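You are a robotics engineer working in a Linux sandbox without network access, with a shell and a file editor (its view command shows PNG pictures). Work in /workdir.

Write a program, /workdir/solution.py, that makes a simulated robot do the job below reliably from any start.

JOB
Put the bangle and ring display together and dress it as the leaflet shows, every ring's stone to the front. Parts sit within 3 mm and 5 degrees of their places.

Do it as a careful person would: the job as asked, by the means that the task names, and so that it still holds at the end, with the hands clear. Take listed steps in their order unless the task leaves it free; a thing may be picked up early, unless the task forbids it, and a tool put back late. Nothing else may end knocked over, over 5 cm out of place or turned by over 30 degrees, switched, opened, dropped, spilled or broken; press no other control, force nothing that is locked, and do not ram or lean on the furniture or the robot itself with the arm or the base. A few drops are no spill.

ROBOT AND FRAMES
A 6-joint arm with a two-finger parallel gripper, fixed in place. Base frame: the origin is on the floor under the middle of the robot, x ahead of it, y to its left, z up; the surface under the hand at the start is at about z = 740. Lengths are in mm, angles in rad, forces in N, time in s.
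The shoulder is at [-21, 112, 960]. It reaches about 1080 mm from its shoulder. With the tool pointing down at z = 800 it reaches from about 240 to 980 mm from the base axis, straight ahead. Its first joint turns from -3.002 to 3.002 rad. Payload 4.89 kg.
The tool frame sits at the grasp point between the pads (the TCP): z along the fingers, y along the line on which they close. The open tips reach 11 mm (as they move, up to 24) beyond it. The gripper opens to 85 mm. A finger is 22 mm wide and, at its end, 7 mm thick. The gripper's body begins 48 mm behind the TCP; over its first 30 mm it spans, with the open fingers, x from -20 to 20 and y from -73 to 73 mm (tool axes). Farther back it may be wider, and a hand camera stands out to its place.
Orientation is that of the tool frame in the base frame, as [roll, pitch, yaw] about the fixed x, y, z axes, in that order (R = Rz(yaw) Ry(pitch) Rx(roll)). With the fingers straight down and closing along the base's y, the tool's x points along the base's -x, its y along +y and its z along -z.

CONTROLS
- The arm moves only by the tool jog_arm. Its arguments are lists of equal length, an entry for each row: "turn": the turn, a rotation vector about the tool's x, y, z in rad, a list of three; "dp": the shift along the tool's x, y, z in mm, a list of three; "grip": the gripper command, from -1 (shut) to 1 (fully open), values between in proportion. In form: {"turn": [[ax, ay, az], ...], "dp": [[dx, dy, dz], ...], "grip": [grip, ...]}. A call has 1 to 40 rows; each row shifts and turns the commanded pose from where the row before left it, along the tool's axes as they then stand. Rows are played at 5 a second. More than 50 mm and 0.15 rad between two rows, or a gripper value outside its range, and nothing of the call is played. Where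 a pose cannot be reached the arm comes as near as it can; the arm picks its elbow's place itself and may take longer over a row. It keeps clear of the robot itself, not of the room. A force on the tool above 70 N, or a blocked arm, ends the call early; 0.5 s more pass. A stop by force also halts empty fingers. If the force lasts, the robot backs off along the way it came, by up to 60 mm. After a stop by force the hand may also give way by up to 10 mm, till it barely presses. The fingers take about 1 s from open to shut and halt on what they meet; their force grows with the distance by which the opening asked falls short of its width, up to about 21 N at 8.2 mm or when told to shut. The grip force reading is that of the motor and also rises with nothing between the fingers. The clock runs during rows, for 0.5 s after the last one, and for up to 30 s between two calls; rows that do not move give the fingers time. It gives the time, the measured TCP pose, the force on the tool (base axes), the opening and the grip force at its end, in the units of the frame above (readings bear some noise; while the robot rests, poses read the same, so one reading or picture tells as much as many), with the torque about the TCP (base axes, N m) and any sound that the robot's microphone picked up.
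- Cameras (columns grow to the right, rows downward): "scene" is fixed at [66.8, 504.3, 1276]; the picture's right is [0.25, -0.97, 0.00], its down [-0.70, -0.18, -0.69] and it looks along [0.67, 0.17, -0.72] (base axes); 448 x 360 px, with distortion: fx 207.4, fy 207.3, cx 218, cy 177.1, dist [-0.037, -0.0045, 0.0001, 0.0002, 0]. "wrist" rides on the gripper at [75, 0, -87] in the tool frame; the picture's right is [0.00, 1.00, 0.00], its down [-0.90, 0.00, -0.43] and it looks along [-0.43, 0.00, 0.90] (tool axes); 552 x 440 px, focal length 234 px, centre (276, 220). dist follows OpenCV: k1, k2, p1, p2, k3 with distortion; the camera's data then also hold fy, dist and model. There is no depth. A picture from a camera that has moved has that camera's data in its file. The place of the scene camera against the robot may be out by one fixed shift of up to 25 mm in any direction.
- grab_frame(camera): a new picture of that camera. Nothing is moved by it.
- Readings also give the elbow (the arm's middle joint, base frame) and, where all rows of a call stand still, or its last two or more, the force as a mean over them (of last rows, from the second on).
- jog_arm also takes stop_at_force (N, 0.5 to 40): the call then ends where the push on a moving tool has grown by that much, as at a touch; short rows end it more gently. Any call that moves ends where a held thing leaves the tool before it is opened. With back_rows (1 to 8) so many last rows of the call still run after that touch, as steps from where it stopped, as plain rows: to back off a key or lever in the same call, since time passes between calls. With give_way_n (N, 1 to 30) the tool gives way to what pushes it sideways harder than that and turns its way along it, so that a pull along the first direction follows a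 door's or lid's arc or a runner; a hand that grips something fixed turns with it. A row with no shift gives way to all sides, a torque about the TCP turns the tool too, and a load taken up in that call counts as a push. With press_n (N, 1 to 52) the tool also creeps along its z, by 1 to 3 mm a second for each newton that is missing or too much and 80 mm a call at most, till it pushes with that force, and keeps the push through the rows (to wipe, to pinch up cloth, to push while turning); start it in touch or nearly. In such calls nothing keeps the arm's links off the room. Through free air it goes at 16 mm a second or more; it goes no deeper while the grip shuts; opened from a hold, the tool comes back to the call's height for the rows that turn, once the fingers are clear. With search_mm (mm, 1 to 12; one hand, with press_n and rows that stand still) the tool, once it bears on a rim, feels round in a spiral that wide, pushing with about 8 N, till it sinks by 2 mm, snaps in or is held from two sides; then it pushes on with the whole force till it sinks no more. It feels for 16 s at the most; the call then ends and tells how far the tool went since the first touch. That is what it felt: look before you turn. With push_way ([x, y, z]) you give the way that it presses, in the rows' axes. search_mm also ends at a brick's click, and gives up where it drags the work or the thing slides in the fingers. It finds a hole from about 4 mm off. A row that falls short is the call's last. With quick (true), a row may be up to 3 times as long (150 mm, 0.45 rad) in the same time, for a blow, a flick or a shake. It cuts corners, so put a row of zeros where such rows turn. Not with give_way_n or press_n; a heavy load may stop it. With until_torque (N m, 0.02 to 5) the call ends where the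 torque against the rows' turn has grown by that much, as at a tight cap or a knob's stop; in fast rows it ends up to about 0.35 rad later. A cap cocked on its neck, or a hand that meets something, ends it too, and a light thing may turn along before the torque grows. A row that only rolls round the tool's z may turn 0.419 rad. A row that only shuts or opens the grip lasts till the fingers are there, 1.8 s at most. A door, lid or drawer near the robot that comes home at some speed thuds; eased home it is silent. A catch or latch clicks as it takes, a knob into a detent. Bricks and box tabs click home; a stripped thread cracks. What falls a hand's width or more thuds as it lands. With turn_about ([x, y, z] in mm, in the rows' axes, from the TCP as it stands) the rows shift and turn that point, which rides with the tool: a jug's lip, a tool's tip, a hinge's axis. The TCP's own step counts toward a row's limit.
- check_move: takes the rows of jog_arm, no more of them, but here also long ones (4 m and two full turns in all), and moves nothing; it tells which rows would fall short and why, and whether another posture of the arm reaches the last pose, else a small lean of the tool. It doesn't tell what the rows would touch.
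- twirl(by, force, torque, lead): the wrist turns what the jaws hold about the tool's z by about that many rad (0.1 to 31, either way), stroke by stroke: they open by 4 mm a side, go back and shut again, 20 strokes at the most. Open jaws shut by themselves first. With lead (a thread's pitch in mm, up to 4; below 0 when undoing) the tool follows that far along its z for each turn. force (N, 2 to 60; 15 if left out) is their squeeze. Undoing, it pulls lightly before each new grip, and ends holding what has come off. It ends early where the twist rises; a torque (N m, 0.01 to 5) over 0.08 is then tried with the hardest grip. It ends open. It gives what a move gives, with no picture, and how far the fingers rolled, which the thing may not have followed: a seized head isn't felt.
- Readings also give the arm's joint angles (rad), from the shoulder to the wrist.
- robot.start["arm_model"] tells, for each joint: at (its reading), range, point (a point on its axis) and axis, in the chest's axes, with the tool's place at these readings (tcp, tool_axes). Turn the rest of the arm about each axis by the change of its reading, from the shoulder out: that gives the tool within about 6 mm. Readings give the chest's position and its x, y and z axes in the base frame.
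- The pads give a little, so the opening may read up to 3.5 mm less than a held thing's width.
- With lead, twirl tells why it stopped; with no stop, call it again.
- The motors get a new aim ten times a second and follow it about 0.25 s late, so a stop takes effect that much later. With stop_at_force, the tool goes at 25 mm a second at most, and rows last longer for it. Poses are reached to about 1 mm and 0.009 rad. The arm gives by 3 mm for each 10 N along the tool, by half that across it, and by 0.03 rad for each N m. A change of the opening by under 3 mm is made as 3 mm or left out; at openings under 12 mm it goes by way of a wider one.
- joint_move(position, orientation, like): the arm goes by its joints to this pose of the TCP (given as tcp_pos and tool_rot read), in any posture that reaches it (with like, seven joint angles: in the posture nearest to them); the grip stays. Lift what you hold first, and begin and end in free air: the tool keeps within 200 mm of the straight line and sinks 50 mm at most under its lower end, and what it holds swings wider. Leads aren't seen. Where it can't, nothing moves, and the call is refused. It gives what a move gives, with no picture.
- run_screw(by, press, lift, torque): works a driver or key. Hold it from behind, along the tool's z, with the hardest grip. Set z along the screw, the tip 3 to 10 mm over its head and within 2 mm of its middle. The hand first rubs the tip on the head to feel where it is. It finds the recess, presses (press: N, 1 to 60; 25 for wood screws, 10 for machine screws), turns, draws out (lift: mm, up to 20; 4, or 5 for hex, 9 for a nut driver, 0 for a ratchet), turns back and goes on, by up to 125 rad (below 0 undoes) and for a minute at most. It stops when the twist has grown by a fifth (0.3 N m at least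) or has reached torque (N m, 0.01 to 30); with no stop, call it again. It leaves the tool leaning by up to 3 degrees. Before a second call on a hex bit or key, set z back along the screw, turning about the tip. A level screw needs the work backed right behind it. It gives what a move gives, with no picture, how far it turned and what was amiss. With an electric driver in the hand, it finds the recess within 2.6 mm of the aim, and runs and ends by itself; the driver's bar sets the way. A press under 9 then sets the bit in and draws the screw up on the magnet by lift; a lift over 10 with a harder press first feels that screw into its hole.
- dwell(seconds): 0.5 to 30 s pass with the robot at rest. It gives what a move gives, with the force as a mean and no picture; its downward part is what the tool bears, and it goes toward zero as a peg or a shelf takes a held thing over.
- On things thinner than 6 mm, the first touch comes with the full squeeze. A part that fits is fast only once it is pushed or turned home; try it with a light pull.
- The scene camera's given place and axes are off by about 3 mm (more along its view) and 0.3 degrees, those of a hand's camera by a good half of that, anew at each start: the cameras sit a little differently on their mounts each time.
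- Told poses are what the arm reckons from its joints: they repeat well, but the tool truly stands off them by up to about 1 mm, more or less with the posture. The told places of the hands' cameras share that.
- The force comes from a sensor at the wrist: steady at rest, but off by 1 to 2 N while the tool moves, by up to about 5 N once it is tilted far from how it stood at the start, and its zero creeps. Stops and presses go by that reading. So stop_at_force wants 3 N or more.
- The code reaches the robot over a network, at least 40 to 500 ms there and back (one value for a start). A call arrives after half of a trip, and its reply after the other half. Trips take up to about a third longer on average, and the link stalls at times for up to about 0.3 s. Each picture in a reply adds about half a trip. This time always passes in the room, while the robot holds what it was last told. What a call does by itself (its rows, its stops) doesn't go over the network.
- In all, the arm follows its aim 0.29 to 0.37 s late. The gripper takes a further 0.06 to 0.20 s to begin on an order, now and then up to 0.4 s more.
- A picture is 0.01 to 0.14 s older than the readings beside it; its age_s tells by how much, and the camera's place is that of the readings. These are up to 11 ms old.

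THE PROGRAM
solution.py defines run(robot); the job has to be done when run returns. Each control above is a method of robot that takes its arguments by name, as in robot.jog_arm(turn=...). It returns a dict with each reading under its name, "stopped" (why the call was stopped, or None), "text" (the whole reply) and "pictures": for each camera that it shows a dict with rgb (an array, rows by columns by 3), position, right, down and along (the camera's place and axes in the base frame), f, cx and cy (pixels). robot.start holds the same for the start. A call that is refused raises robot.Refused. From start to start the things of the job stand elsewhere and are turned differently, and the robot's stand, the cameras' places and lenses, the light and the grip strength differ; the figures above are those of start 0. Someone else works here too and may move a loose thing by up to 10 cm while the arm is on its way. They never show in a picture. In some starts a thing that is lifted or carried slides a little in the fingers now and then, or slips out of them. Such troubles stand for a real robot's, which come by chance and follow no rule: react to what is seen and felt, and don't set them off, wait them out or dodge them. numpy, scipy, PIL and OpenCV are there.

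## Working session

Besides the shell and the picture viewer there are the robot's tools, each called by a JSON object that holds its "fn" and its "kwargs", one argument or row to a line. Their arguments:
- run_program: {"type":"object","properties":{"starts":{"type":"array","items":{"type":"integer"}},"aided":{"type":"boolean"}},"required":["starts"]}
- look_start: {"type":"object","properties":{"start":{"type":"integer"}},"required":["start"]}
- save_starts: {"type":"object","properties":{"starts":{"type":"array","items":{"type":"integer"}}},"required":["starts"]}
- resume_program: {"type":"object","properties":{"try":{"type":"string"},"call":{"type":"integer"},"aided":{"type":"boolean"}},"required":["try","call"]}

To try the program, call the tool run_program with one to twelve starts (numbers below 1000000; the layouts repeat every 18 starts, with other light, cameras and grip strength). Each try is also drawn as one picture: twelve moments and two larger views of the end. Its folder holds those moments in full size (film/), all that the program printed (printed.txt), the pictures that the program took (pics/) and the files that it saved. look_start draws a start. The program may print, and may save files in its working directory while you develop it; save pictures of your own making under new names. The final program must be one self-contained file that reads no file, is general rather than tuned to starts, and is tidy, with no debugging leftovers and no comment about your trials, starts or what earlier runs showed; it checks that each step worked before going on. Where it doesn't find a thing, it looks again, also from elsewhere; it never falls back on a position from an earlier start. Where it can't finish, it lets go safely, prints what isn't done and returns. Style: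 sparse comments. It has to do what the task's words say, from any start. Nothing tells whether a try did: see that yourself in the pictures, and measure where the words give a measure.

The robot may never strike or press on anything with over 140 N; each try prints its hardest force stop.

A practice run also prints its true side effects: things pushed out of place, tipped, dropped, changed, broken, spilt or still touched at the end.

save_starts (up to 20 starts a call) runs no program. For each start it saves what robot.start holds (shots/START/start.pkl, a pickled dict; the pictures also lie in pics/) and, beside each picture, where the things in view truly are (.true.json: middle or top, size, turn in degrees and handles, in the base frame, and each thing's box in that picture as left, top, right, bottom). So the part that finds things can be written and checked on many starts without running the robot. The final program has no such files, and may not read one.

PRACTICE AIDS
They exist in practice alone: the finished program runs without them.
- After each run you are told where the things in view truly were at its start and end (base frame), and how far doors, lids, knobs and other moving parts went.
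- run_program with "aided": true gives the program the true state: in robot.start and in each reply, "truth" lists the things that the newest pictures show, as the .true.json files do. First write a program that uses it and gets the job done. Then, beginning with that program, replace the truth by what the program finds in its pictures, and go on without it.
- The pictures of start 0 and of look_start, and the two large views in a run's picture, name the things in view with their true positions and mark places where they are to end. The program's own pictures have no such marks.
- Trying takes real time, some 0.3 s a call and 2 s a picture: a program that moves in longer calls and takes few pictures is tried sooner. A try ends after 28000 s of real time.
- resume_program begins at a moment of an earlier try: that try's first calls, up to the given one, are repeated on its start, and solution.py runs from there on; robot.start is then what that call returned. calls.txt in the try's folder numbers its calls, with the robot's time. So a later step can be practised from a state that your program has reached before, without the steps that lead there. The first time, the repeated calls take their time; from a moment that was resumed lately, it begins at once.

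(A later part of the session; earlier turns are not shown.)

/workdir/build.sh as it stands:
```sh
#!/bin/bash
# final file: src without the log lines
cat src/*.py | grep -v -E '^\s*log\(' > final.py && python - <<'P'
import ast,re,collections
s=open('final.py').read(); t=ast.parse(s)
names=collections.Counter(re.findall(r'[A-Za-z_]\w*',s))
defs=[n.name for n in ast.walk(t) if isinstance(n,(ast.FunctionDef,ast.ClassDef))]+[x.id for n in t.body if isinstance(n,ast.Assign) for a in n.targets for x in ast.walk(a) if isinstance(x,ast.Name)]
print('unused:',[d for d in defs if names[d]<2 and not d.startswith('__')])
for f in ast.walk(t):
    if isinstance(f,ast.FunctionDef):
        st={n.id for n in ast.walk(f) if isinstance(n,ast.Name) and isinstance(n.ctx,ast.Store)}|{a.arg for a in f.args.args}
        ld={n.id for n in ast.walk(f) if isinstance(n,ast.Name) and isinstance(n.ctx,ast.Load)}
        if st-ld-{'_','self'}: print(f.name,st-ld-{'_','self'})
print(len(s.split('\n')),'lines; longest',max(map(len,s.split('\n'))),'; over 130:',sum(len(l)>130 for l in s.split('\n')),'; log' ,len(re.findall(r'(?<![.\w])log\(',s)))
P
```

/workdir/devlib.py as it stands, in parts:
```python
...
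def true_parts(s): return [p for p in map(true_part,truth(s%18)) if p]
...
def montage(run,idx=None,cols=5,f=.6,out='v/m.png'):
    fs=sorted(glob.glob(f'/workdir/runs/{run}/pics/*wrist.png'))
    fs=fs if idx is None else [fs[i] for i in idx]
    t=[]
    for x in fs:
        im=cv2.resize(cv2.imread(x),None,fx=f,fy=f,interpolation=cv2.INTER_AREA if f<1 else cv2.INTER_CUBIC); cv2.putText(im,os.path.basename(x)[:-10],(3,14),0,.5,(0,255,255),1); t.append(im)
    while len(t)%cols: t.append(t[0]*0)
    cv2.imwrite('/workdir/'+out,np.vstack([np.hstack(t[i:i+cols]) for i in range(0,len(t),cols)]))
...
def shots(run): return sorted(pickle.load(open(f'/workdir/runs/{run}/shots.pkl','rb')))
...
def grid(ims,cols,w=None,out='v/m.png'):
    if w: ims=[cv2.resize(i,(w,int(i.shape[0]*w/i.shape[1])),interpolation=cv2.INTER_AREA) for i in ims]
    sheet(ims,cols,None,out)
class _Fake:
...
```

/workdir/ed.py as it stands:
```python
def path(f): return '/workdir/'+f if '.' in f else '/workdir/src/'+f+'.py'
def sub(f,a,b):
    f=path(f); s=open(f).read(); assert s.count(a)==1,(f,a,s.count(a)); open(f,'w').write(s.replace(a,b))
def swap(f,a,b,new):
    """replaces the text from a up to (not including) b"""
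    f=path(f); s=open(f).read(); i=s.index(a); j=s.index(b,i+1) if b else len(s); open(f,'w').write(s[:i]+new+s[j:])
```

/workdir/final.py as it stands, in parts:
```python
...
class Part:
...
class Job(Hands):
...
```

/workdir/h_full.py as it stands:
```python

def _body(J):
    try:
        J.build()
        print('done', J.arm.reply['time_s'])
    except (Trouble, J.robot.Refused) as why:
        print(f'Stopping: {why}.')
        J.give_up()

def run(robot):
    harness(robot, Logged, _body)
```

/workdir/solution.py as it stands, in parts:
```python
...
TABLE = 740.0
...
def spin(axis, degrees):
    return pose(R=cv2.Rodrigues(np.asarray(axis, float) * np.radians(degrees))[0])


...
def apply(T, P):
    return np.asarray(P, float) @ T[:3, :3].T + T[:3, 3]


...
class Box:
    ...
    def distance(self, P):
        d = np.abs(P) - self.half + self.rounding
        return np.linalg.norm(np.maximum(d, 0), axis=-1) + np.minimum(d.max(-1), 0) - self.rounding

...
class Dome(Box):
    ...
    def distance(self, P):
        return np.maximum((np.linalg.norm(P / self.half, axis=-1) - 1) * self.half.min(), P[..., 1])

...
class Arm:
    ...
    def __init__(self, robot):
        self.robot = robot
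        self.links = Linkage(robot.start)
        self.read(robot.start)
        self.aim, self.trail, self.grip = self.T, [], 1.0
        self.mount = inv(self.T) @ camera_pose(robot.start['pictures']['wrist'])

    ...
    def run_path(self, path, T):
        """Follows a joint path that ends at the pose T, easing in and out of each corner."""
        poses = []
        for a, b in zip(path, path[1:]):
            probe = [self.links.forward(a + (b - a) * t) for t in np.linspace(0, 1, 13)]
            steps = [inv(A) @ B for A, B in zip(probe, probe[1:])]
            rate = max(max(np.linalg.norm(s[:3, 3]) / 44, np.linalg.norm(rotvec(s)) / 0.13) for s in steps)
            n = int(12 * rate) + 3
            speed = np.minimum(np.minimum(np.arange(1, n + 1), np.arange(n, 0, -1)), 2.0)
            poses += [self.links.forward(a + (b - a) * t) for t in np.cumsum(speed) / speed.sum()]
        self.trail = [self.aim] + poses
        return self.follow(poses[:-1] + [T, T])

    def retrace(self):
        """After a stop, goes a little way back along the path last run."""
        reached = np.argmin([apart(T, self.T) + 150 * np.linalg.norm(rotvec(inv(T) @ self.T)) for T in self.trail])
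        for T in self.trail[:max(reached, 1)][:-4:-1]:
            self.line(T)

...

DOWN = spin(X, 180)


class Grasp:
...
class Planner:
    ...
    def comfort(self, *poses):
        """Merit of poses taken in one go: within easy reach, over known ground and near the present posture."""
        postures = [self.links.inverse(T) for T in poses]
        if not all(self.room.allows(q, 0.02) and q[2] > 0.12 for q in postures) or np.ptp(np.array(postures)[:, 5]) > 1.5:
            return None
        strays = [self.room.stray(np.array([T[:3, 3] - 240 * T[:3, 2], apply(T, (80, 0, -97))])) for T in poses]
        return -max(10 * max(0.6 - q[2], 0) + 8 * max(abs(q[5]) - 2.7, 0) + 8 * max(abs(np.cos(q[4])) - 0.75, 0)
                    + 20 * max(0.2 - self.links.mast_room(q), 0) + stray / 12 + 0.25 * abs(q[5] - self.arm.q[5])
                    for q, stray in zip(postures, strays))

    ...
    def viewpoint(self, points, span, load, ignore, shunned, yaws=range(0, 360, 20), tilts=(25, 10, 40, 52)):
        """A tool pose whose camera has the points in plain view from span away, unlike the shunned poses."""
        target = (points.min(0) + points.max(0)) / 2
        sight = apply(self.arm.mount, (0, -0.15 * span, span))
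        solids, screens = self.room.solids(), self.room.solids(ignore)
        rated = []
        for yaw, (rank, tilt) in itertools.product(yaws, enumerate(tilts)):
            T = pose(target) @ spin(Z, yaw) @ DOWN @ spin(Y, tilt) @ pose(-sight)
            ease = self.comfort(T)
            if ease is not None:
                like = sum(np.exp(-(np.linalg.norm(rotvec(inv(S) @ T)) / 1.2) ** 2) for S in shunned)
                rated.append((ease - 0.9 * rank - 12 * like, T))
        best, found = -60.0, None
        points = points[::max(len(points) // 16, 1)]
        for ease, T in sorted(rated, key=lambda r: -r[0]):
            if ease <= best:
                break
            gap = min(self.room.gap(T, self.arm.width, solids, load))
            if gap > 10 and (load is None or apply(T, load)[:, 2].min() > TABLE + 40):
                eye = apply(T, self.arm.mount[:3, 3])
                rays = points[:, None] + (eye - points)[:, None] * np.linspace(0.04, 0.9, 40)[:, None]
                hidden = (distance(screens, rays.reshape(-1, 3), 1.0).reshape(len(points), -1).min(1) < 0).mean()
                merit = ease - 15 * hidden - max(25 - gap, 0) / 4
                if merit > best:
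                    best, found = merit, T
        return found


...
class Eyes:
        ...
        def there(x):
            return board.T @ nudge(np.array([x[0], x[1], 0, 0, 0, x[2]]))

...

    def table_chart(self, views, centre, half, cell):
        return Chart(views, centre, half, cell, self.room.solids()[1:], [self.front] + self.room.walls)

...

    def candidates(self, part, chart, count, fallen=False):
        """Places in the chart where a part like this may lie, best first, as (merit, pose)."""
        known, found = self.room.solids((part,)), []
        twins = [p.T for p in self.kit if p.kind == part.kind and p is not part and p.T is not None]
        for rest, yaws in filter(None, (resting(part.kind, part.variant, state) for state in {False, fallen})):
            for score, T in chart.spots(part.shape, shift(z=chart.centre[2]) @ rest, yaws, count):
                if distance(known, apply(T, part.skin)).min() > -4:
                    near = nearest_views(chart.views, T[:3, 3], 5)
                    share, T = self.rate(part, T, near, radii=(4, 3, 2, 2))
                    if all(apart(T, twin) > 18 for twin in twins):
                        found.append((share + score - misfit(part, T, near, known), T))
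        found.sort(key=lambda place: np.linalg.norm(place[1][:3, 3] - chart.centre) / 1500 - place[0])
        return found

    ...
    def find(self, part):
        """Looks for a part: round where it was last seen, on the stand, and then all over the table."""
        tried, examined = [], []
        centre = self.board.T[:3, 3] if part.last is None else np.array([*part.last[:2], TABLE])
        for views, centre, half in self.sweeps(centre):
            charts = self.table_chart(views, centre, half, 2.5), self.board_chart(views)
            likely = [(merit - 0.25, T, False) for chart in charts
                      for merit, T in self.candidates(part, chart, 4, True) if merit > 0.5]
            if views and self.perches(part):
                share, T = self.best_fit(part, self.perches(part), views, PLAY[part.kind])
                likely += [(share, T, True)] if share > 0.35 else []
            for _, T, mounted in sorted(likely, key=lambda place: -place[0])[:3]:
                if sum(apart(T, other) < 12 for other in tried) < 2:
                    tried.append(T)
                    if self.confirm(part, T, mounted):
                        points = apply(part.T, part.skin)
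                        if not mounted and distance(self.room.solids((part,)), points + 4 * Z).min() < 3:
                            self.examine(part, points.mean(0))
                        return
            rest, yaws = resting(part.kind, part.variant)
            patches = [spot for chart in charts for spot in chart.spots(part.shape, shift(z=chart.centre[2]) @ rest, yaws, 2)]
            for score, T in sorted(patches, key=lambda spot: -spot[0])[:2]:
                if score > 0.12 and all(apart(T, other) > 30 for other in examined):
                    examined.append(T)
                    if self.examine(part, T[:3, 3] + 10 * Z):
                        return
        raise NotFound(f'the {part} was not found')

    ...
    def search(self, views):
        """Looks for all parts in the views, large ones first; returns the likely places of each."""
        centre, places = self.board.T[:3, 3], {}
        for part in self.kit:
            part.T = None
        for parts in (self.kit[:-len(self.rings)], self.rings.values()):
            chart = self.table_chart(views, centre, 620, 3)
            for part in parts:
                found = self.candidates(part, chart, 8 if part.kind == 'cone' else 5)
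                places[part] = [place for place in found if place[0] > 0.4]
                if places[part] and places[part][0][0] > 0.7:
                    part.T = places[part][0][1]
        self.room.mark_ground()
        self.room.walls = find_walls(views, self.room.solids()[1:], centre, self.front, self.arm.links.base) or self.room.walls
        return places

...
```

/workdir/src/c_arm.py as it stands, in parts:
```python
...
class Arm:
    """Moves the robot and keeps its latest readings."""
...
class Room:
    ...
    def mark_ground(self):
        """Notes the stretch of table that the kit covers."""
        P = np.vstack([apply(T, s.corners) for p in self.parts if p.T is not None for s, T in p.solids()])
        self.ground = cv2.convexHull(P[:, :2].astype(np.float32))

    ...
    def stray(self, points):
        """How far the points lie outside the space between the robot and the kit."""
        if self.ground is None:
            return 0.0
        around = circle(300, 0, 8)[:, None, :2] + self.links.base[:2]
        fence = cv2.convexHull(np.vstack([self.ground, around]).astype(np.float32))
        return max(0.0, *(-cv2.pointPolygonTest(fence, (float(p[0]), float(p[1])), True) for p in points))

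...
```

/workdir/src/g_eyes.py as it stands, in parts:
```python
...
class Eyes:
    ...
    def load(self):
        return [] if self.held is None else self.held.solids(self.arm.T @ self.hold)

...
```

View /workdir/runs/037_start38/film.png

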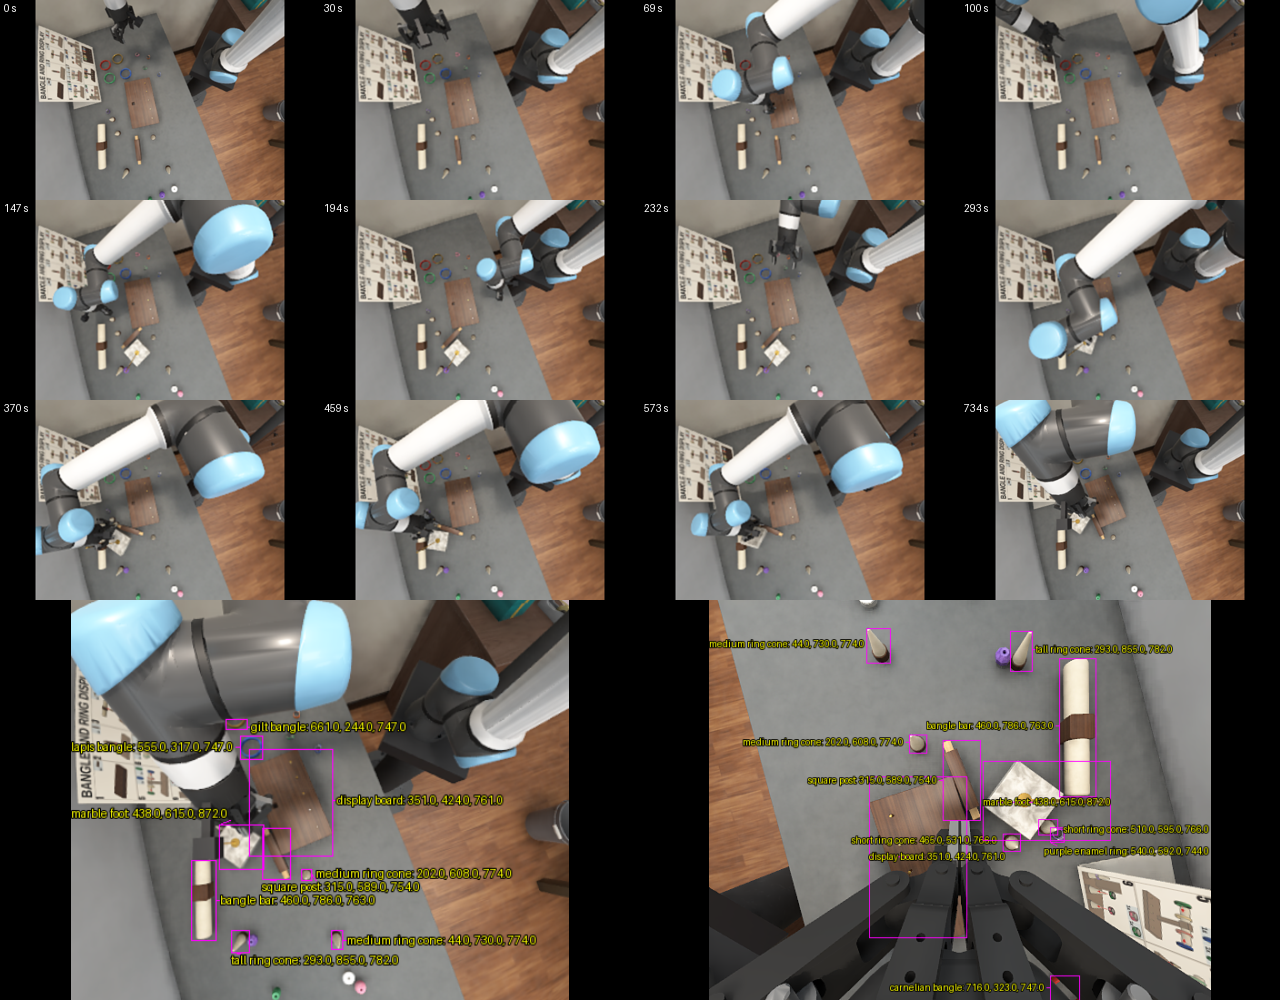

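```bash
cd /workdir; ls runs/037_start38/pics | grep png | tr '\n' ' ' | cut -c1-1500
```

```text
000_scene.png 000_wrist.png 004_wrist.png 006_wrist.png 009_wrist.png 012_wrist.png 015_wrist.png 018_wrist.png 021_wrist.png 024_wrist.png 026_wrist.png 029_wrist.png 031_wrist.png 034_wrist.png 037_wrist.png 039_wrist.png 043_wrist.png 045_wrist.png 049_wrist.png 054_wrist.png 058_wrist.png 060_wrist.png 063_wrist.png 065_wrist.png 068_wrist.png 070_wrist.png 073_wrist.png 075_wrist.png 079_wrist.png 082_wrist.png 086_wrist.png 089_wrist.png 091_wrist.png 094_wrist.png 096_wrist.png 099_wrist.png 103_wrist.png 107_wrist.png 109_wrist.png 111_wrist.png 114_wrist.png 116_wrist.png 118_wrist.png 121_wrist.png 123_wrist.png 125_wrist.png 127_wrist.png 130_wrist.png 132_wrist.png 136_wrist.png 140_wrist.png 142_wrist.png 148_wrist.png 150_wrist.png 152_wrist.png 154_wrist.png 162_wrist.png 164_wrist.png 170_wrist.png 172_wrist.png 174_wrist.png 176_wrist.png 178_wrist.png 181_wrist.png 184_wrist.png 186_wrist.png 192_wrist.png 194_wrist.png 196_wrist.png 198_wrist.png 201_wrist.png 203_wrist.png 206_wrist.png 208_wrist.png 214_wrist.png 216_wrist.png 218_wrist.png 220_wrist.png 222_wrist.png 230_wrist.png 232_wrist.png 237_wrist.png 240_wrist.png 242_wrist.png 244_wrist.png 246_wrist.png 248_wrist.png 252_wrist.png 256_wrist.png 260_wrist.png 264_wrist.png 268_wrist.png 273_wrist.png 277_wrist.png 281_wrist.png 285_wrist.png 289_wrist.png 299_wrist.png 301_wrist.png 303_wrist.png 305_wrist.png 307_wrist.png 310_wrist.png 312_wrist.png 314_wrist.png 316_wrist.png 318_wrist.png 
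```

```bash
cd /workdir && sed -n 24,66p runs/037_start38/calls.txt | awk '{printf "%s:%s%s ", $1,$2,($4=="grab_frame"?"P":"")}'; echo; python - <<'EOF'
from devlib import *
fs=sorted(glob.glob('runs/037_start38/pics/*wrist.png'))
for i in range(1,24):
    p=load(fs[i]); print(os.path.basename(fs[i])[:3], np.round(p['position']), np.round(p['along'],2), end=' | ')
montage('037_start38',range(9,21),4,.72)
EOF
```

```text
24:79.5 25:79.8P 26:88.4 27:88.7P 28:93.2 29:93.5P 30:100.0 31:100.3P 32:105.2 33:105.5P 34:127.8 35:128.1P 36:129.1 37:138.1 38:140.1 39:140.4P 40:141.3 41:146.7 42:147.0P 43:152.8 44:153.1P 45:157.4 46:157.8P 47:162.7 48:163.0P 49:169.3 50:169.7P 51:174.8 52:175.2P 53:180.7 54:181.1P 55:186.7 56:187.0P 57:187.7 58:193.6 59:193.9P 60:194.6 61:201.8 62:202.2P 63:205.2 64:210.2 65:210.6P 66:218.7 
004 [ 346.  521. 1187.] [ 0.08 -0.42 -0.9 ] | 006 [ 287.  432. 1187.] [ 0.42  0.09 -0.9 ] | 009 [ 375.  373. 1188.] [-0.08  0.42 -0.9 ] | 012 [ 433.  462. 1188.] [-0.42 -0.08 -0.9 ] | 015 [ 439.  370. 1188.] [ 0.3 -0.3 -0.9] | 018 [ 291.  520. 1188.] [-0.3   0.3  -0.91] | 021 [ 381.  416. 1011.] [-0.13  0.23 -0.96] | 024 [ 341.  467. 1011.] [ 0.2  -0.17 -0.96] | 026 [ 382.  473. 1010.] [-0.13 -0.23 -0.96] | 029 [ 339.  424. 1011.] [ 0.21  0.17 -0.96] | 031 [ 305.  710. 1080.] [ 0.01  0.   -1.  ] | 034 [ 211.  726. 1080.] [-0.01  0.   -1.  ] | 037 [ 266.  662. 1081.] [ 0.   -0.01 -1.  ] | 039 [ 518.  247. 1086.] [-0.01 -0.01 -1.  ] | 043 [ 600.  295. 1086.] [ 0.01  0.   -1.  ] | 045 [ 530.  319. 1086.] [-0.    0.01 -1.  ] | 049 [-214.  973.  903.] [-0.17  0.33 -0.93] | 054 [384. 252. 909.] [-0.33 -0.28 -0.9 ] | 058 [544. 640. 908.] [-0.08 -0.42 -0.9 ] | 060 [480. 265. 908.] [-0.22 -0.37 -0.9 ] | 063 [577. 196. 908.] [-0.22 -0.37 -0.9 ] | 065 [ 356.  503. 1017.]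 [ 0.06 -0.34 -0.94] | 068 [ 354.  388. 1016.] [ 0.06  0.35 -0.94] | 
```

View /workdir/v/m.png

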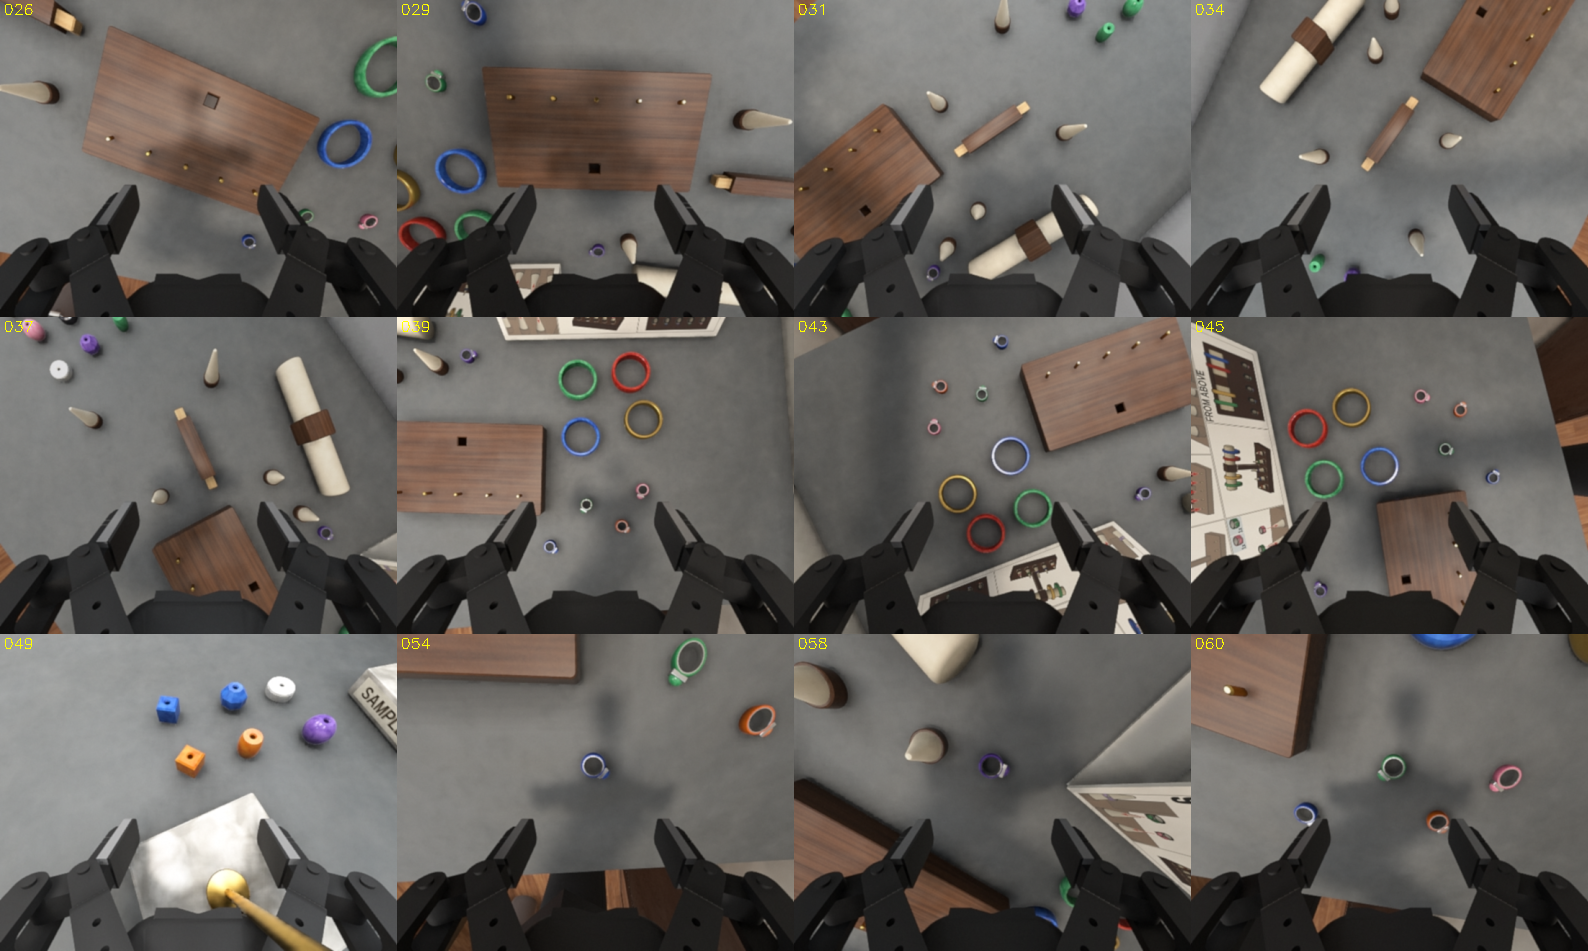

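```bash
cd /workdir && cat > t_stray.py <<'EOF'
from devlib import *
L=pickle.load(open('leaf.pkl','rb'))
runs={}
for d in sorted(glob.glob('runs/0[23]*_start*')):
    if os.path.exists(d+'/shots.pkl') and int(d[5:8]) in (22,23,24,27,31): runs[int(d.split('start')[1])%18]=d[5:]
for s in range(18):
    ps=true_parts(s); A=Arm(devlib_fake(s)) if 0 else None
    import devlib
    J=Job(devlib._Fake(s)); R=J.room
    big=[p for p in ps if p.kind!='ring']; leaf=Part('leaflet',None,L[s]) if s in L else None
    R.parts=big+([leaf] if leaf else []); R.mark_ground()
    b=ps[0].T[:3,3]
    rings=[p.T[:3,3] for p in ps if p.kind=='ring']
    if s in runs:
        S=pickle.load(open(f'runs/{runs[s]}/shots.pkl','rb')); 
        for n in sorted(S):
            if all(T is not None for T,_ in S[n]['parts'][13:]) and n>50: rings=[T[:3,3] for T,_ in S[n]['parts'][13:]]; break
    print(s,len(rings),'ring stray',[round(R.stray([r])) for r in rings],'max from board',round(max(np.linalg.norm((p.T[:3,3]-b)[:2]) for p in big)),round(max(np.linalg.norm((r-b)[:2]) for r in rings)))
EOF
python t_stray.py; python - <<'EOF'
from devlib import *
ims=[cv2.imread(glob.glob(f'/workdir/shots/{s}/pics/*scene.png')[0]) for s in range(18)]
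grid(ims,6,w=300)
EOF
```

```text
0 5 ring stray [0, 0, 0, 0, 0] max from board 457 384
1 4 ring stray [0, 0, 0, 0] max from board 371 349
2 5 ring stray [0, 0, 0, 0, 0] max from board 429 347
3 5 ring stray [0, 0, 0, 0, 0] max from board 399 317
4 5 ring stray [0, 0, 0, 0, 0] max from board 451 366
5 4 ring stray [0, 0, 0, 0] max from board 450 372
6 2 ring stray [0, 0] max from board 426 382
7 5 ring stray [0, 0, 0, 0, 0] max from board 479 327
8 5 ring stray [0, 0, 0, 0, 0] max from board 452 307
9 5 ring stray [0, 0, 0, 0, 0] max from board 406 414
10 4 ring stray [0, 0, 0, 0] max from board 442 420
11 5 ring stray [0, 0, 0, 146, 0] max from board 575 514
12 5 ring stray [0, 0, 0, 0, 0] max from board 349 399
13 4 ring stray [0, 0, 0, 0] max from board 472 401
14 4 ring stray [0, 0, 0, 0] max from board 452 338
15 4 ring stray [0, 0, 0, 0] max from board 436 328
16 4 ring stray [0, 0, 0, 0] max from board 436 349
17 4 ring stray [0, 0, 0, 0] max from board 429 332
```

View /workdir/v/m.png

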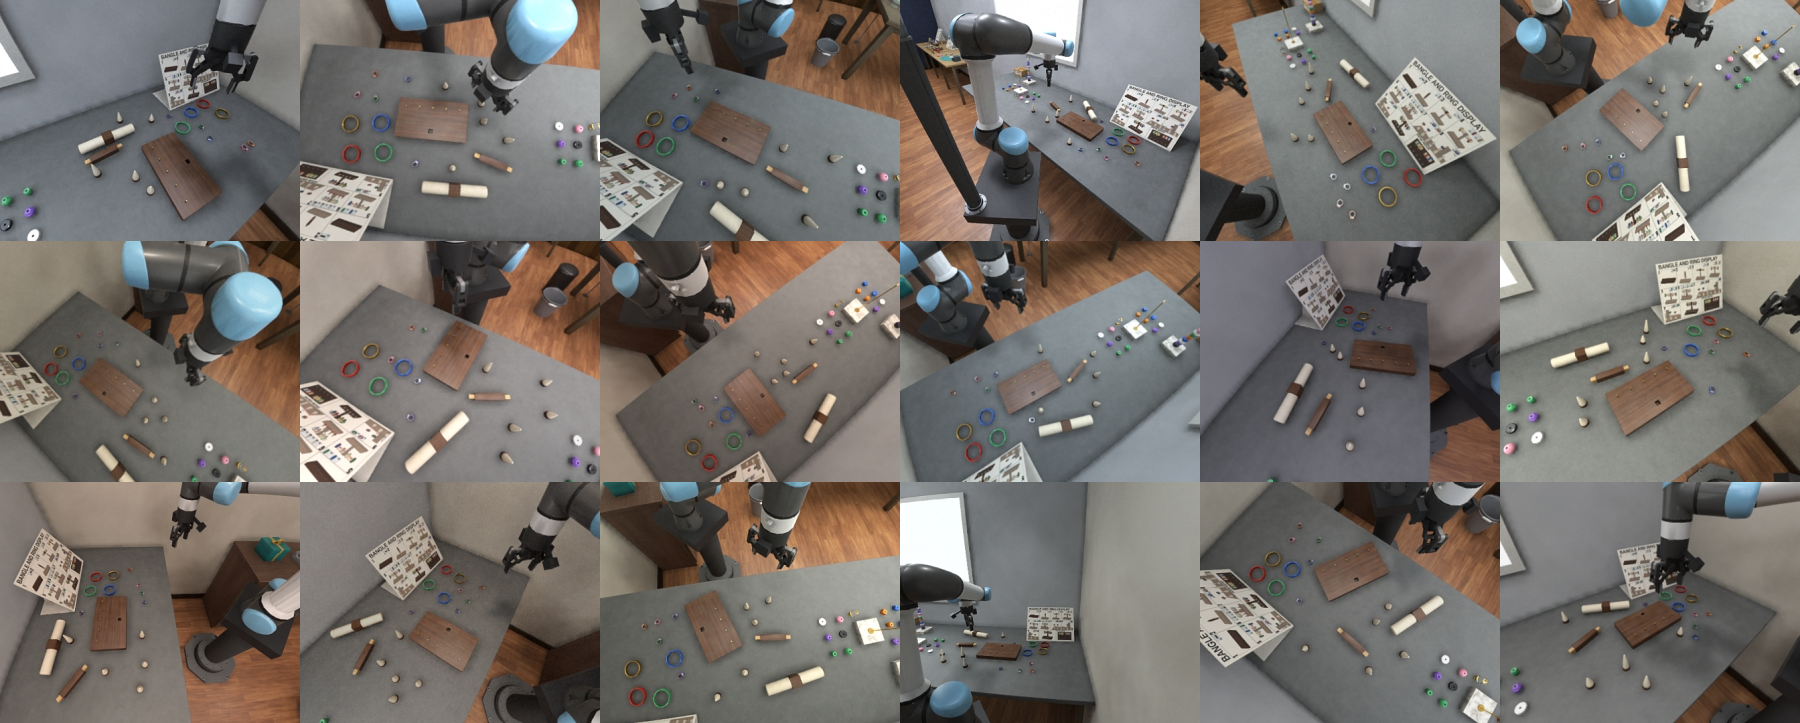

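```bash
cd /workdir && cat > /tmp/p.py <<'EOF'
from ed import *
sub('g_eyes','''    def candidates(self, part, chart, count, fallen=False):
        """Places in the chart where a part like this may lie, best first, as (merit, pose)."""''','''    def candidates(self, part, chart, count, fallen=False, beyond=300):
        """Places in the chart, at most so far beyond the kit's ground, where the part may lie; best first, as (merit, pose)."""''')
sub('g_eyes','''                if distance(known, apply(T, part.skin)).min() > -4:
''','''                if self.room.stray([T[:3, 3]]) < beyond and distance(known, apply(T, part.skin)).min() > -4:
''')
sub('g_eyes','''        found.sort(key=lambda place: np.linalg.norm(place[1][:3, 3] - chart.centre) / 1500 - place[0])
''','''        found.sort(key=lambda place: np.linalg.norm(place[1][:3, 3] - chart.centre) / 1500 + self.remote(place[1]) - place[0])
''')
sub('g_eyes','''    def table_chart(self''','''    def remote(self, T):
        """A penalty for places outside the kit's ground, where other people's things lie."""
        return self.room.stray([T[:3, 3]]) / 250

    def table_chart(self''')
sub('g_eyes','''sorted(likely, key=lambda place: -place[0])[:3]''','''sorted(likely, key=lambda place: self.remote(place[1]) - place[0])[:3]''')
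sub('g_eyes','''            for score, T in sorted(patches, key=lambda spot: -spot[0])[:2]:
                if score > 0.12 and all(''','''            for score, T in sorted(patches, key=lambda spot: self.remote(spot[1]) - spot[0])[:2]:
                if score > 0.12 and self.remote(T) < 1 and all(''')
sub('g_eyes','''        for parts in (self.kit[:-len(self.rings)], self.rings.values()):
''','''        for parts, beyond in ((self.kit[:-len(self.rings)], 400), (self.rings.values(), 60)):
''')
sub('g_eyes','''                found = self.candidates(part, chart, 8 if part.kind == 'cone' else 5)
''','''                found = self.candidates(part, chart, {'cone': 8, 'ring': 10}.get(part.kind, 5), beyond=beyond)
''')
sub('g_eyes','''                    part.T = places[part][0][1]
        self.room.mark_ground()
''','''                    part.T = places[part][0][1]
            self.room.mark_ground()
''')
sub('f_plan','''        strays = [self.room.stray(np.array([T[:3, 3] - 240 * T[:3, 2], apply(T, (80, 0, -97))])) for T in poses]
''','''        strays = [self.room.stray(apply(T, WRIST_AND_CAMERA)) for T in poses]
''')
sub('f_plan','''DOWN = spin(X, 180)
''','''DOWN = spin(X, 180)
WRIST_AND_CAMERA = np.array([(0, 0, -240.0), (80, 0, -97)])
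''')
sub('f_plan','''            ease = self.comfort(T)
            if ease is not None:
                like =''','''            ease, marks = self.comfort(T), apply(T, np.vstack([WRIST_AND_CAMERA, 24 * Z]))
            # Tall things may stand beyond the kit's ground, so the hand stays high there.
            if ease is not None and all(p[2] > TABLE + 340 or self.room.stray([p]) < 110 for p in marks):
                like =''')
sub('c_arm','''        self.aim, self.trail, self.grip = self.T, [], 1.0
''','''        self.aim, self.trail, self.grip, self.pace = self.T, [], 1.0, 1.0
''')
sub('c_arm','''            n = int(12 * rate) + 3
''','''            n = int(12 * rate / self.pace) + 3
''')
sub('c_arm','''        """After a stop, goes a little way back along the path last run."""
''','''        """After a stop, goes a little way back along the path last run; later paths are run more slowly."""
        self.pace = 0.5
''')
EOF
PYTHONPATH=. python /tmp/p.py && ./build.sh && cat src/*.py h_log.py h_full.py > solution.py && python -m py_compile solution.py && echo "CAP=3500" >> solution.py && tail -3 solution.py
```

```text
unused: []
skin {'step'}
2461 lines; longest 128 ; over 130: 0 ; log 0
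def run(robot):
    harness(robot, Logged, _body)
CAP=3500
```

{"fn": "run_program", "kwargs": {
  "starts": [38,45,46,47,49,50],
  "aided": true
}}

```text
start 38: the program ran to its end; ended at 1254 s after 560 calls; force stops 0; side effects: none; picture: runs/038_start38/film.png
truly, at the start (base frame, mm): display board middle [365.0, 446.0, 761.0], turned -52.0 degrees; square post middle [252.0, 710.0, 754.0], turned 36.0 degrees; bangle bar middle [459.0, 785.0, 763.0], turned 121.0 degrees; jade bangle middle [638.0, 393.0, 747.0], turned -50.0 degrees; gilt bangle middle [661.0, 244.0, 747.0], turned -41.0 degrees; carnelian bangle middle [716.0, 323.0, 747.0], turned -45.0 degrees; lapis bangle middle [555.0, 317.0, 747.0], turned -46.0 degrees; short ring cone middle [409.0, 683.0, 766.0], turned 170.0 degrees; orange enamel ring middle [472.0, 136.0, 744.0], turned 3.0 degrees; medium ring cone middle [202.0, 608.0, 774.0], turned 152.0 degrees; blue enamel ring middle [347.0, 220.0, 744.0], turned 1.0 degrees; tall ring cone middle [258.0, 853.0, 782.0], turned -127.0 degrees; purple enamel ring middle [537.0, 593.0, 744.0], turned 60.0 degrees; medium ring cone middle [44.0, 730.0, 774.0], turned 54.0 degrees; green enamel ring middle [456.0, 221.0, 744.0], turned -78.0 degrees; short ring cone middle [481.0, 624.0, 766.0], turned -22.0 degrees
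truly, at the end (base frame, mm): display board middle [364.0, 444.0, 761.0], turned -51.0 degrees; square post middle [403.0, 476.0, 830.0], turned 39.0 degrees; bangle bar middle [403.0, 476.0, 913.0], turned 129.0 degrees; jade bangle middle [343.0, 551.0, 903.0], turned -141.0 degrees; gilt bangle middle [370.0, 517.0, 903.0], turned -141.0 degrees; carnelian bangle middle [437.0, 433.0, 903.0], turned 39.0 degrees; lapis bangle middle [464.0, 399.0, 902.0], turned 39.0 degrees; short ring cone middle [397.0, 327.0, 796.0], turned 0.0 degrees; orange enamel ring middle [254.0, 500.0, 804.0], turned -50.0 degrees; medium ring cone middle [292.0, 458.0, 804.0], turned -12.0 degrees; blue enamel ring middle [289.0, 455.0, 810.0], turned -51.0 degrees; tall ring cone middle [327.0, 414.0, 812.0], turned 167.0 degrees; purple enamel ring middle [324.0, 412.0, 817.0], turned -50.0 degrees; medium ring cone middle [361.0, 370.0, 804.0], turned -58.0 degrees; green enamel ring middle [359.0, 368.0, 810.0], turned -52.0 degrees; short ring cone middle [257.0, 502.0, 796.0], turned 3.0 degrees
red bangle: the red bangle is not where it was
pink ring: the arm was stopped: stopped in row 8: the held thing left the tool; the commanded pose is now the measured one
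done 1253.5

start 45: the program ran to its end; ended at 1721 s after 942 calls; force stops 0; side effects: none; picture: runs/038_start45/film.png
truly, at the start (base frame, mm): display board middle [301.0, 543.0, 761.0], turned -47.0 degrees; square post middle [160.0, 775.0, 754.0], turned 63.0 degrees; bangle bar middle [443.0, 764.0, 763.0], turned 116.0 degrees; jade bangle middle [572.0, 467.0, 747.0], turned -56.0 degrees; gilt bangle middle [592.0, 300.0, 747.0], turned -54.0 degrees; carnelian bangle middle [659.0, 378.0, 747.0], turned -35.0 degrees; lapis bangle middle [501.0, 379.0, 747.0], turned 158.0 degrees; short ring cone middle [37.0, 851.0, 766.0], turned -97.0 degrees; orange enamel ring middle [438.0, 156.0, 744.0], turned 176.0 degrees; medium ring cone middle [161.0, 881.0, 774.0], turned -35.0 degrees; blue enamel ring middle [285.0, 342.0, 744.0], turned -118.0 degrees; tall ring cone middle [88.0, 546.0, 782.0], turned -72.0 degrees; purple enamel ring middle [460.0, 599.0, 744.0], turned 19.0 degrees; medium ring cone middle [312.0, 895.0, 774.0], turned 24.0 degrees; green enamel ring middle [377.0, 330.0, 744.0], turned -45.0 degrees; short ring cone middle [406.0, 632.0, 766.0], turned 40.0 degrees
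truly, at the end (base frame, mm): display board middle [301.0, 542.0, 761.0], turned -47.0 degrees; square post middle [337.0, 576.0, 830.0], turned 133.0 degrees; bangle bar middle [337.0, 576.0, 913.0], turned 133.0 degrees; jade bangle middle [271.0, 648.0, 902.0], turned -137.0 degrees; gilt bangle middle [301.0, 615.0, 903.0], turned -137.0 degrees; carnelian bangle middle [374.0, 536.0, 903.0], turned 43.0 degrees; lapis bangle middle [403.0, 505.0, 903.0], turned -137.0 degrees; short ring cone middle [342.0, 427.0, 796.0], turned -143.0 degrees; orange enamel ring middle [187.0, 589.0, 804.0], turned -50.0 degrees; medium ring cone middle [265.0, 509.0, 804.0], turned -97.0 degrees; blue enamel ring middle [225.0, 548.0, 816.0], turned -47.0 degrees; tall ring cone middle [228.0, 551.0, 812.0], turned -110.0 degrees; medium ring cone middle [304.0, 469.0, 804.0], turned -8.0 degrees; green enamel ring middle [377.0, 330.0, 744.0], turned -45.0 degrees; short ring cone middle [190.0, 592.0, 796.0], turned 83.0 degrees; pink enamel ring middle [335.0, 251.0, 744.0], turned -11.0 degrees
medium cone: the medium cone does not go in
Stopping: the blue ring could not be put in its place.
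Not done: blue ring, purple ring, green ring, pink ring

start 46: the program ran to its end; ended at 1099 s after 550 calls; force stops 0; side effects: none; picture: runs/038_start46/film.png
truly, at the start (base frame, mm): display board middle [357.0, 320.0, 761.0], turned -125.0 degrees; square post middle [234.0, 688.0, 754.0], turned 39.0 degrees; bangle bar middle [362.0, 748.0, 763.0], turned 138.0 degrees; jade bangle middle [694.0, 385.0, 747.0], turned -43.0 degrees; gilt bangle middle [690.0, 230.0, 747.0], turned -48.0 degrees; carnelian bangle middle [798.0, 288.0, 747.0], turned 2.0 degrees; lapis bangle middle [614.0, 309.0, 747.0], turned -33.0 degrees; short ring cone middle [447.0, 507.0, 766.0], turned -49.0 degrees; orange enamel ring middle [728.0, 128.0, 744.0], turned -58.0 degrees; medium ring cone middle [170.0, 546.0, 774.0], turned 104.0 degrees; blue enamel ring middle [527.0, 252.0, 744.0], turned -6.0 degrees; tall ring cone middle [89.0, 634.0, 782.0], turned 50.0 degrees; purple enamel ring middle [584.0, 547.0, 744.0], turned 105.0 degrees; medium ring cone middle [266.0, 485.0, 774.0], turned -2.0 degrees; green enamel ring middle [557.0, 194.0, 744.0], turned -79.0 degrees; short ring cone middle [508.0, 522.0, 766.0], turned 111.0 degrees
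truly, at the end (base frame, mm): display board middle [358.0, 320.0, 761.0], turned -124.0 degrees; square post middle [399.0, 292.0, 830.0], turned -34.0 degrees; bangle bar middle [399.0, 292.0, 913.0], turned 56.0 degrees; jade bangle middle [454.0, 372.0, 902.0], turned -34.0 degrees; gilt bangle middle [430.0, 336.0, 902.0], turned 146.0 degrees; carnelian bangle middle [369.0, 247.0, 903.0], turned 146.0 degrees; lapis bangle middle [344.0, 210.0, 902.0], turned 146.0 degrees; short ring cone middle [382.0, 440.0, 796.0], turned -8.0 degrees; orange enamel ring middle [379.0, 442.0, 804.0], turned -125.0 degrees; medium ring cone middle [287.0, 301.0, 804.0], turned -66.0 degrees; blue enamel ring middle [347.0, 395.0, 810.0], turned -125.0 degrees; tall ring cone middle [318.0, 347.0, 812.0], turned -134.0 degrees; purple enamel ring middle [315.0, 349.0, 816.0], turned -125.0 degrees; medium ring cone middle [350.0, 393.0, 804.0], turned 175.0 degrees; green enamel ring middle [284.0, 303.0, 810.0], turned -126.0 degrees; short ring cone middle [256.0, 254.0, 796.0], turned -42.0 degrees
gilt bangle: the hand was stopped: stopped in row 7: the held thing left the tool; the commanded pose is now the measured one
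done 1098.9

start 47: the program ran to its end; ended at 1074 s after 501 calls; force stops 0; side effects: none; picture: runs/038_start47/film.png
truly, at the start (base frame, mm): display board middle [301.0, 569.0, 761.0], turned 140.0 degrees; square post middle [336.0, 755.0, 754.0], turned 42.0 degrees; bangle bar middle [386.0, 924.0, 763.0], turned 131.0 degrees; jade bangle middle [722.0, 443.0, 747.0], turned -47.0 degrees; gilt bangle middle [756.0, 280.0, 747.0], turned -42.0 degrees; carnelian bangle middle [839.0, 367.0, 747.0], turned -42.0 degrees; lapis bangle middle [578.0, 442.0, 747.0], turned -20.0 degrees; short ring cone middle [130.0, 759.0, 766.0], turned 19.0 degrees; orange enamel ring middle [636.0, 178.0, 744.0], turned -25.0 degrees; medium ring cone middle [453.0, 630.0, 774.0], turned -52.0 degrees; blue enamel ring middle [392.0, 335.0, 744.0], turned -95.0 degrees; tall ring cone middle [641.0, 690.0, 782.0], turned -22.0 degrees; purple enamel ring middle [554.0, 567.0, 744.0], turned 39.0 degrees; medium ring cone middle [189.0, 800.0, 774.0], turned -50.0 degrees; green enamel ring middle [600.0, 343.0, 744.0], turned -39.0 degrees; short ring cone middle [562.0, 682.0, 766.0], turned 167.0 degrees
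truly, at the end (base frame, mm): display board middle [301.0, 569.0, 761.0], turned 140.0 degrees; square post middle [268.0, 531.0, 830.0], turned -40.0 degrees; bangle bar middle [268.0, 531.0, 913.0], turned 140.0 degrees; jade bangle middle [342.0, 469.0, 903.0], turned -130.0 degrees; gilt bangle middle [310.0, 496.0, 902.0], turned -130.0 degrees; carnelian bangle middle [227.0, 566.0, 903.0], turned -130.0 degrees; lapis bangle middle [195.0, 593.0, 903.0], turned -130.0 degrees; short ring cone middle [417.0, 533.0, 796.0], turned 69.0 degrees; orange enamel ring middle [419.0, 535.0, 804.0], turned 140.0 degrees; medium ring cone middle [374.0, 569.0, 804.0], turned 88.0 degrees; blue enamel ring middle [376.0, 571.0, 810.0], turned 138.0 degrees; tall ring cone middle [331.0, 605.0, 812.0], turned 179.0 degrees; purple enamel ring middle [334.0, 608.0, 817.0], turned 140.0 degrees; medium ring cone middle [289.0, 641.0, 804.0], turned 59.0 degrees; green enamel ring middle [291.0, 644.0, 810.0], turned 140.0 degrees; short ring cone middle [246.0, 678.0, 796.0], turned 127.0 degrees
done 1074.0

start 49: the program ran to its end; ended at 1159 s after 570 calls; force stops 0; side effects: none; picture: runs/038_start49/film.png
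truly, at the start (base frame, mm): display board middle [446.0, 470.0, 761.0], turned -133.0 degrees; square post middle [437.0, 849.0, 754.0], turned 64.0 degrees; bangle bar middle [602.0, 892.0, 763.0], turned -78.0 degrees; jade bangle middle [799.0, 492.0, 747.0], turned -38.0 degrees; gilt bangle middle [811.0, 292.0, 747.0], turned -50.0 degrees; carnelian bangle middle [905.0, 358.0, 747.0], turned -54.0 degrees; lapis bangle middle [686.0, 418.0, 747.0], turned -28.0 degrees; short ring cone middle [316.0, 707.0, 766.0], turned 30.0 degrees; orange enamel ring middle [715.0, 171.0, 744.0], turned -24.0 degrees; medium ring cone middle [392.0, 766.0, 774.0], turned 129.0 degrees; blue enamel ring middle [587.0, 361.0, 744.0], turned -50.0 degrees; tall ring cone middle [505.0, 678.0, 782.0], turned -153.0 degrees; purple enamel ring middle [635.0, 613.0, 744.0], turned 46.0 degrees; medium ring cone middle [241.0, 716.0, 774.0], turned 19.0 degrees; green enamel ring middle [636.0, 285.0, 744.0], turned -66.0 degrees; short ring cone middle [278.0, 610.0, 766.0], turned -84.0 degrees
truly, at the end (base frame, mm): display board middle [446.0, 470.0, 761.0], turned -133.0 degrees; square post middle [483.0, 436.0, 830.0], turned 47.0 degrees; bangle bar middle [483.0, 436.0, 913.0], turned 47.0 degrees; jade bangle middle [548.0, 508.0, 903.0], turned 137.0 degrees; gilt bangle middle [519.0, 476.0, 903.0], turned 137.0 degrees; carnelian bangle middle [445.0, 396.0, 902.0], turned 137.0 degrees; lapis bangle middle [416.0, 365.0, 902.0], turned 137.0 degrees; short ring cone middle [335.0, 420.0, 796.0], turned -132.0 degrees; orange enamel ring middle [484.0, 588.0, 804.0], turned -132.0 degrees; medium ring cone middle [373.0, 461.0, 804.0], turned -34.0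 degrees; blue enamel ring middle [446.0, 546.0, 810.0], turned -132.0 degrees; tall ring cone middle [411.0, 503.0, 812.0], turned -89.0 degrees; purple enamel ring middle [408.0, 506.0, 816.0], turned -133.0 degrees; medium ring cone middle [449.0, 544.0, 804.0], turned 171.0 degrees; green enamel ring middle [370.0, 464.0, 810.0], turned -133.0 degrees; short ring cone middle [486.0, 585.0, 796.0], turned 9.0 degrees
done 1159.1

start 50: the program ran to its end; ended at 1219 s after 576 calls; force stops 0; side effects: none; picture: runs/038_start50/film.png
truly, at the start (base frame, mm): display board middle [429.0, 465.0, 761.0], turned -116.0 degrees; square post middle [309.0, 729.0, 754.0], turned 38.0 degrees; bangle bar middle [408.0, 906.0, 763.0], turned -37.0 degrees; jade bangle middle [809.0, 484.0, 747.0], turned -65.0 degrees; gilt bangle middle [806.0, 292.0, 747.0], turned -55.0 degrees; carnelian bangle middle [875.0, 393.0, 747.0], turned -64.0 degrees; lapis bangle middle [653.0, 417.0, 747.0], turned -43.0 degrees; short ring cone middle [657.0, 676.0, 766.0], turned -76.0 degrees; orange enamel ring middle [637.0, 194.0, 744.0], turned 6.0 degrees; medium ring cone middle [302.0, 621.0, 774.0], turned -117.0 degrees; blue enamel ring middle [507.0, 285.0, 744.0], turned -93.0 degrees; tall ring cone middle [264.0, 544.0, 782.0], turned 153.0 degrees; purple enamel ring middle [690.0, 490.0, 744.0], turned -107.0 degrees; medium ring cone middle [172.0, 613.0, 774.0], turned 68.0 degrees; green enamel ring middle [642.0, 306.0, 744.0], turned -68.0 degrees; short ring cone middle [508.0, 713.0, 766.0], turned 58.0 degrees
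truly, at the end (base frame, mm): display board middle [427.0, 464.0, 761.0], turned -116.0 degrees; square post middle [472.0, 442.0, 830.0], turned 64.0 degrees; bangle bar middle [472.0, 441.0, 913.0], turned 64.0 degrees; jade bangle middle [516.0, 530.0, 903.0], turned -26.0 degrees; gilt bangle middle [496.0, 490.0, 902.0], turned 154.0 degrees; carnelian bangle middle [449.0, 393.0, 903.0], turned 154.0 degrees; lapis bangle middle [430.0, 355.0, 903.0], turned 154.0 degrees; short ring cone middle [334.0, 384.0, 796.0], turned -132.0 degrees; orange enamel ring middle [431.0, 587.0, 804.0], turned -117.0 degrees; medium ring cone middle [359.0, 435.0, 804.0], turned 80.0 degrees; blue enamel ring middle [406.0, 536.0, 810.0], turned -116.0 degrees; tall ring cone middle [384.0, 485.0, 812.0], turned -9.0 degrees; purple enamel ring middle [381.0, 487.0, 817.0], turned -118.0 degrees; medium ring cone middle [409.0, 535.0, 804.0], turned -140.0 degrees; green enamel ring middle [356.0, 437.0, 810.0], turned -117.0 degrees; short ring cone middle [434.0, 585.0, 796.0], turned 152.0 degrees
done 1218.9
```

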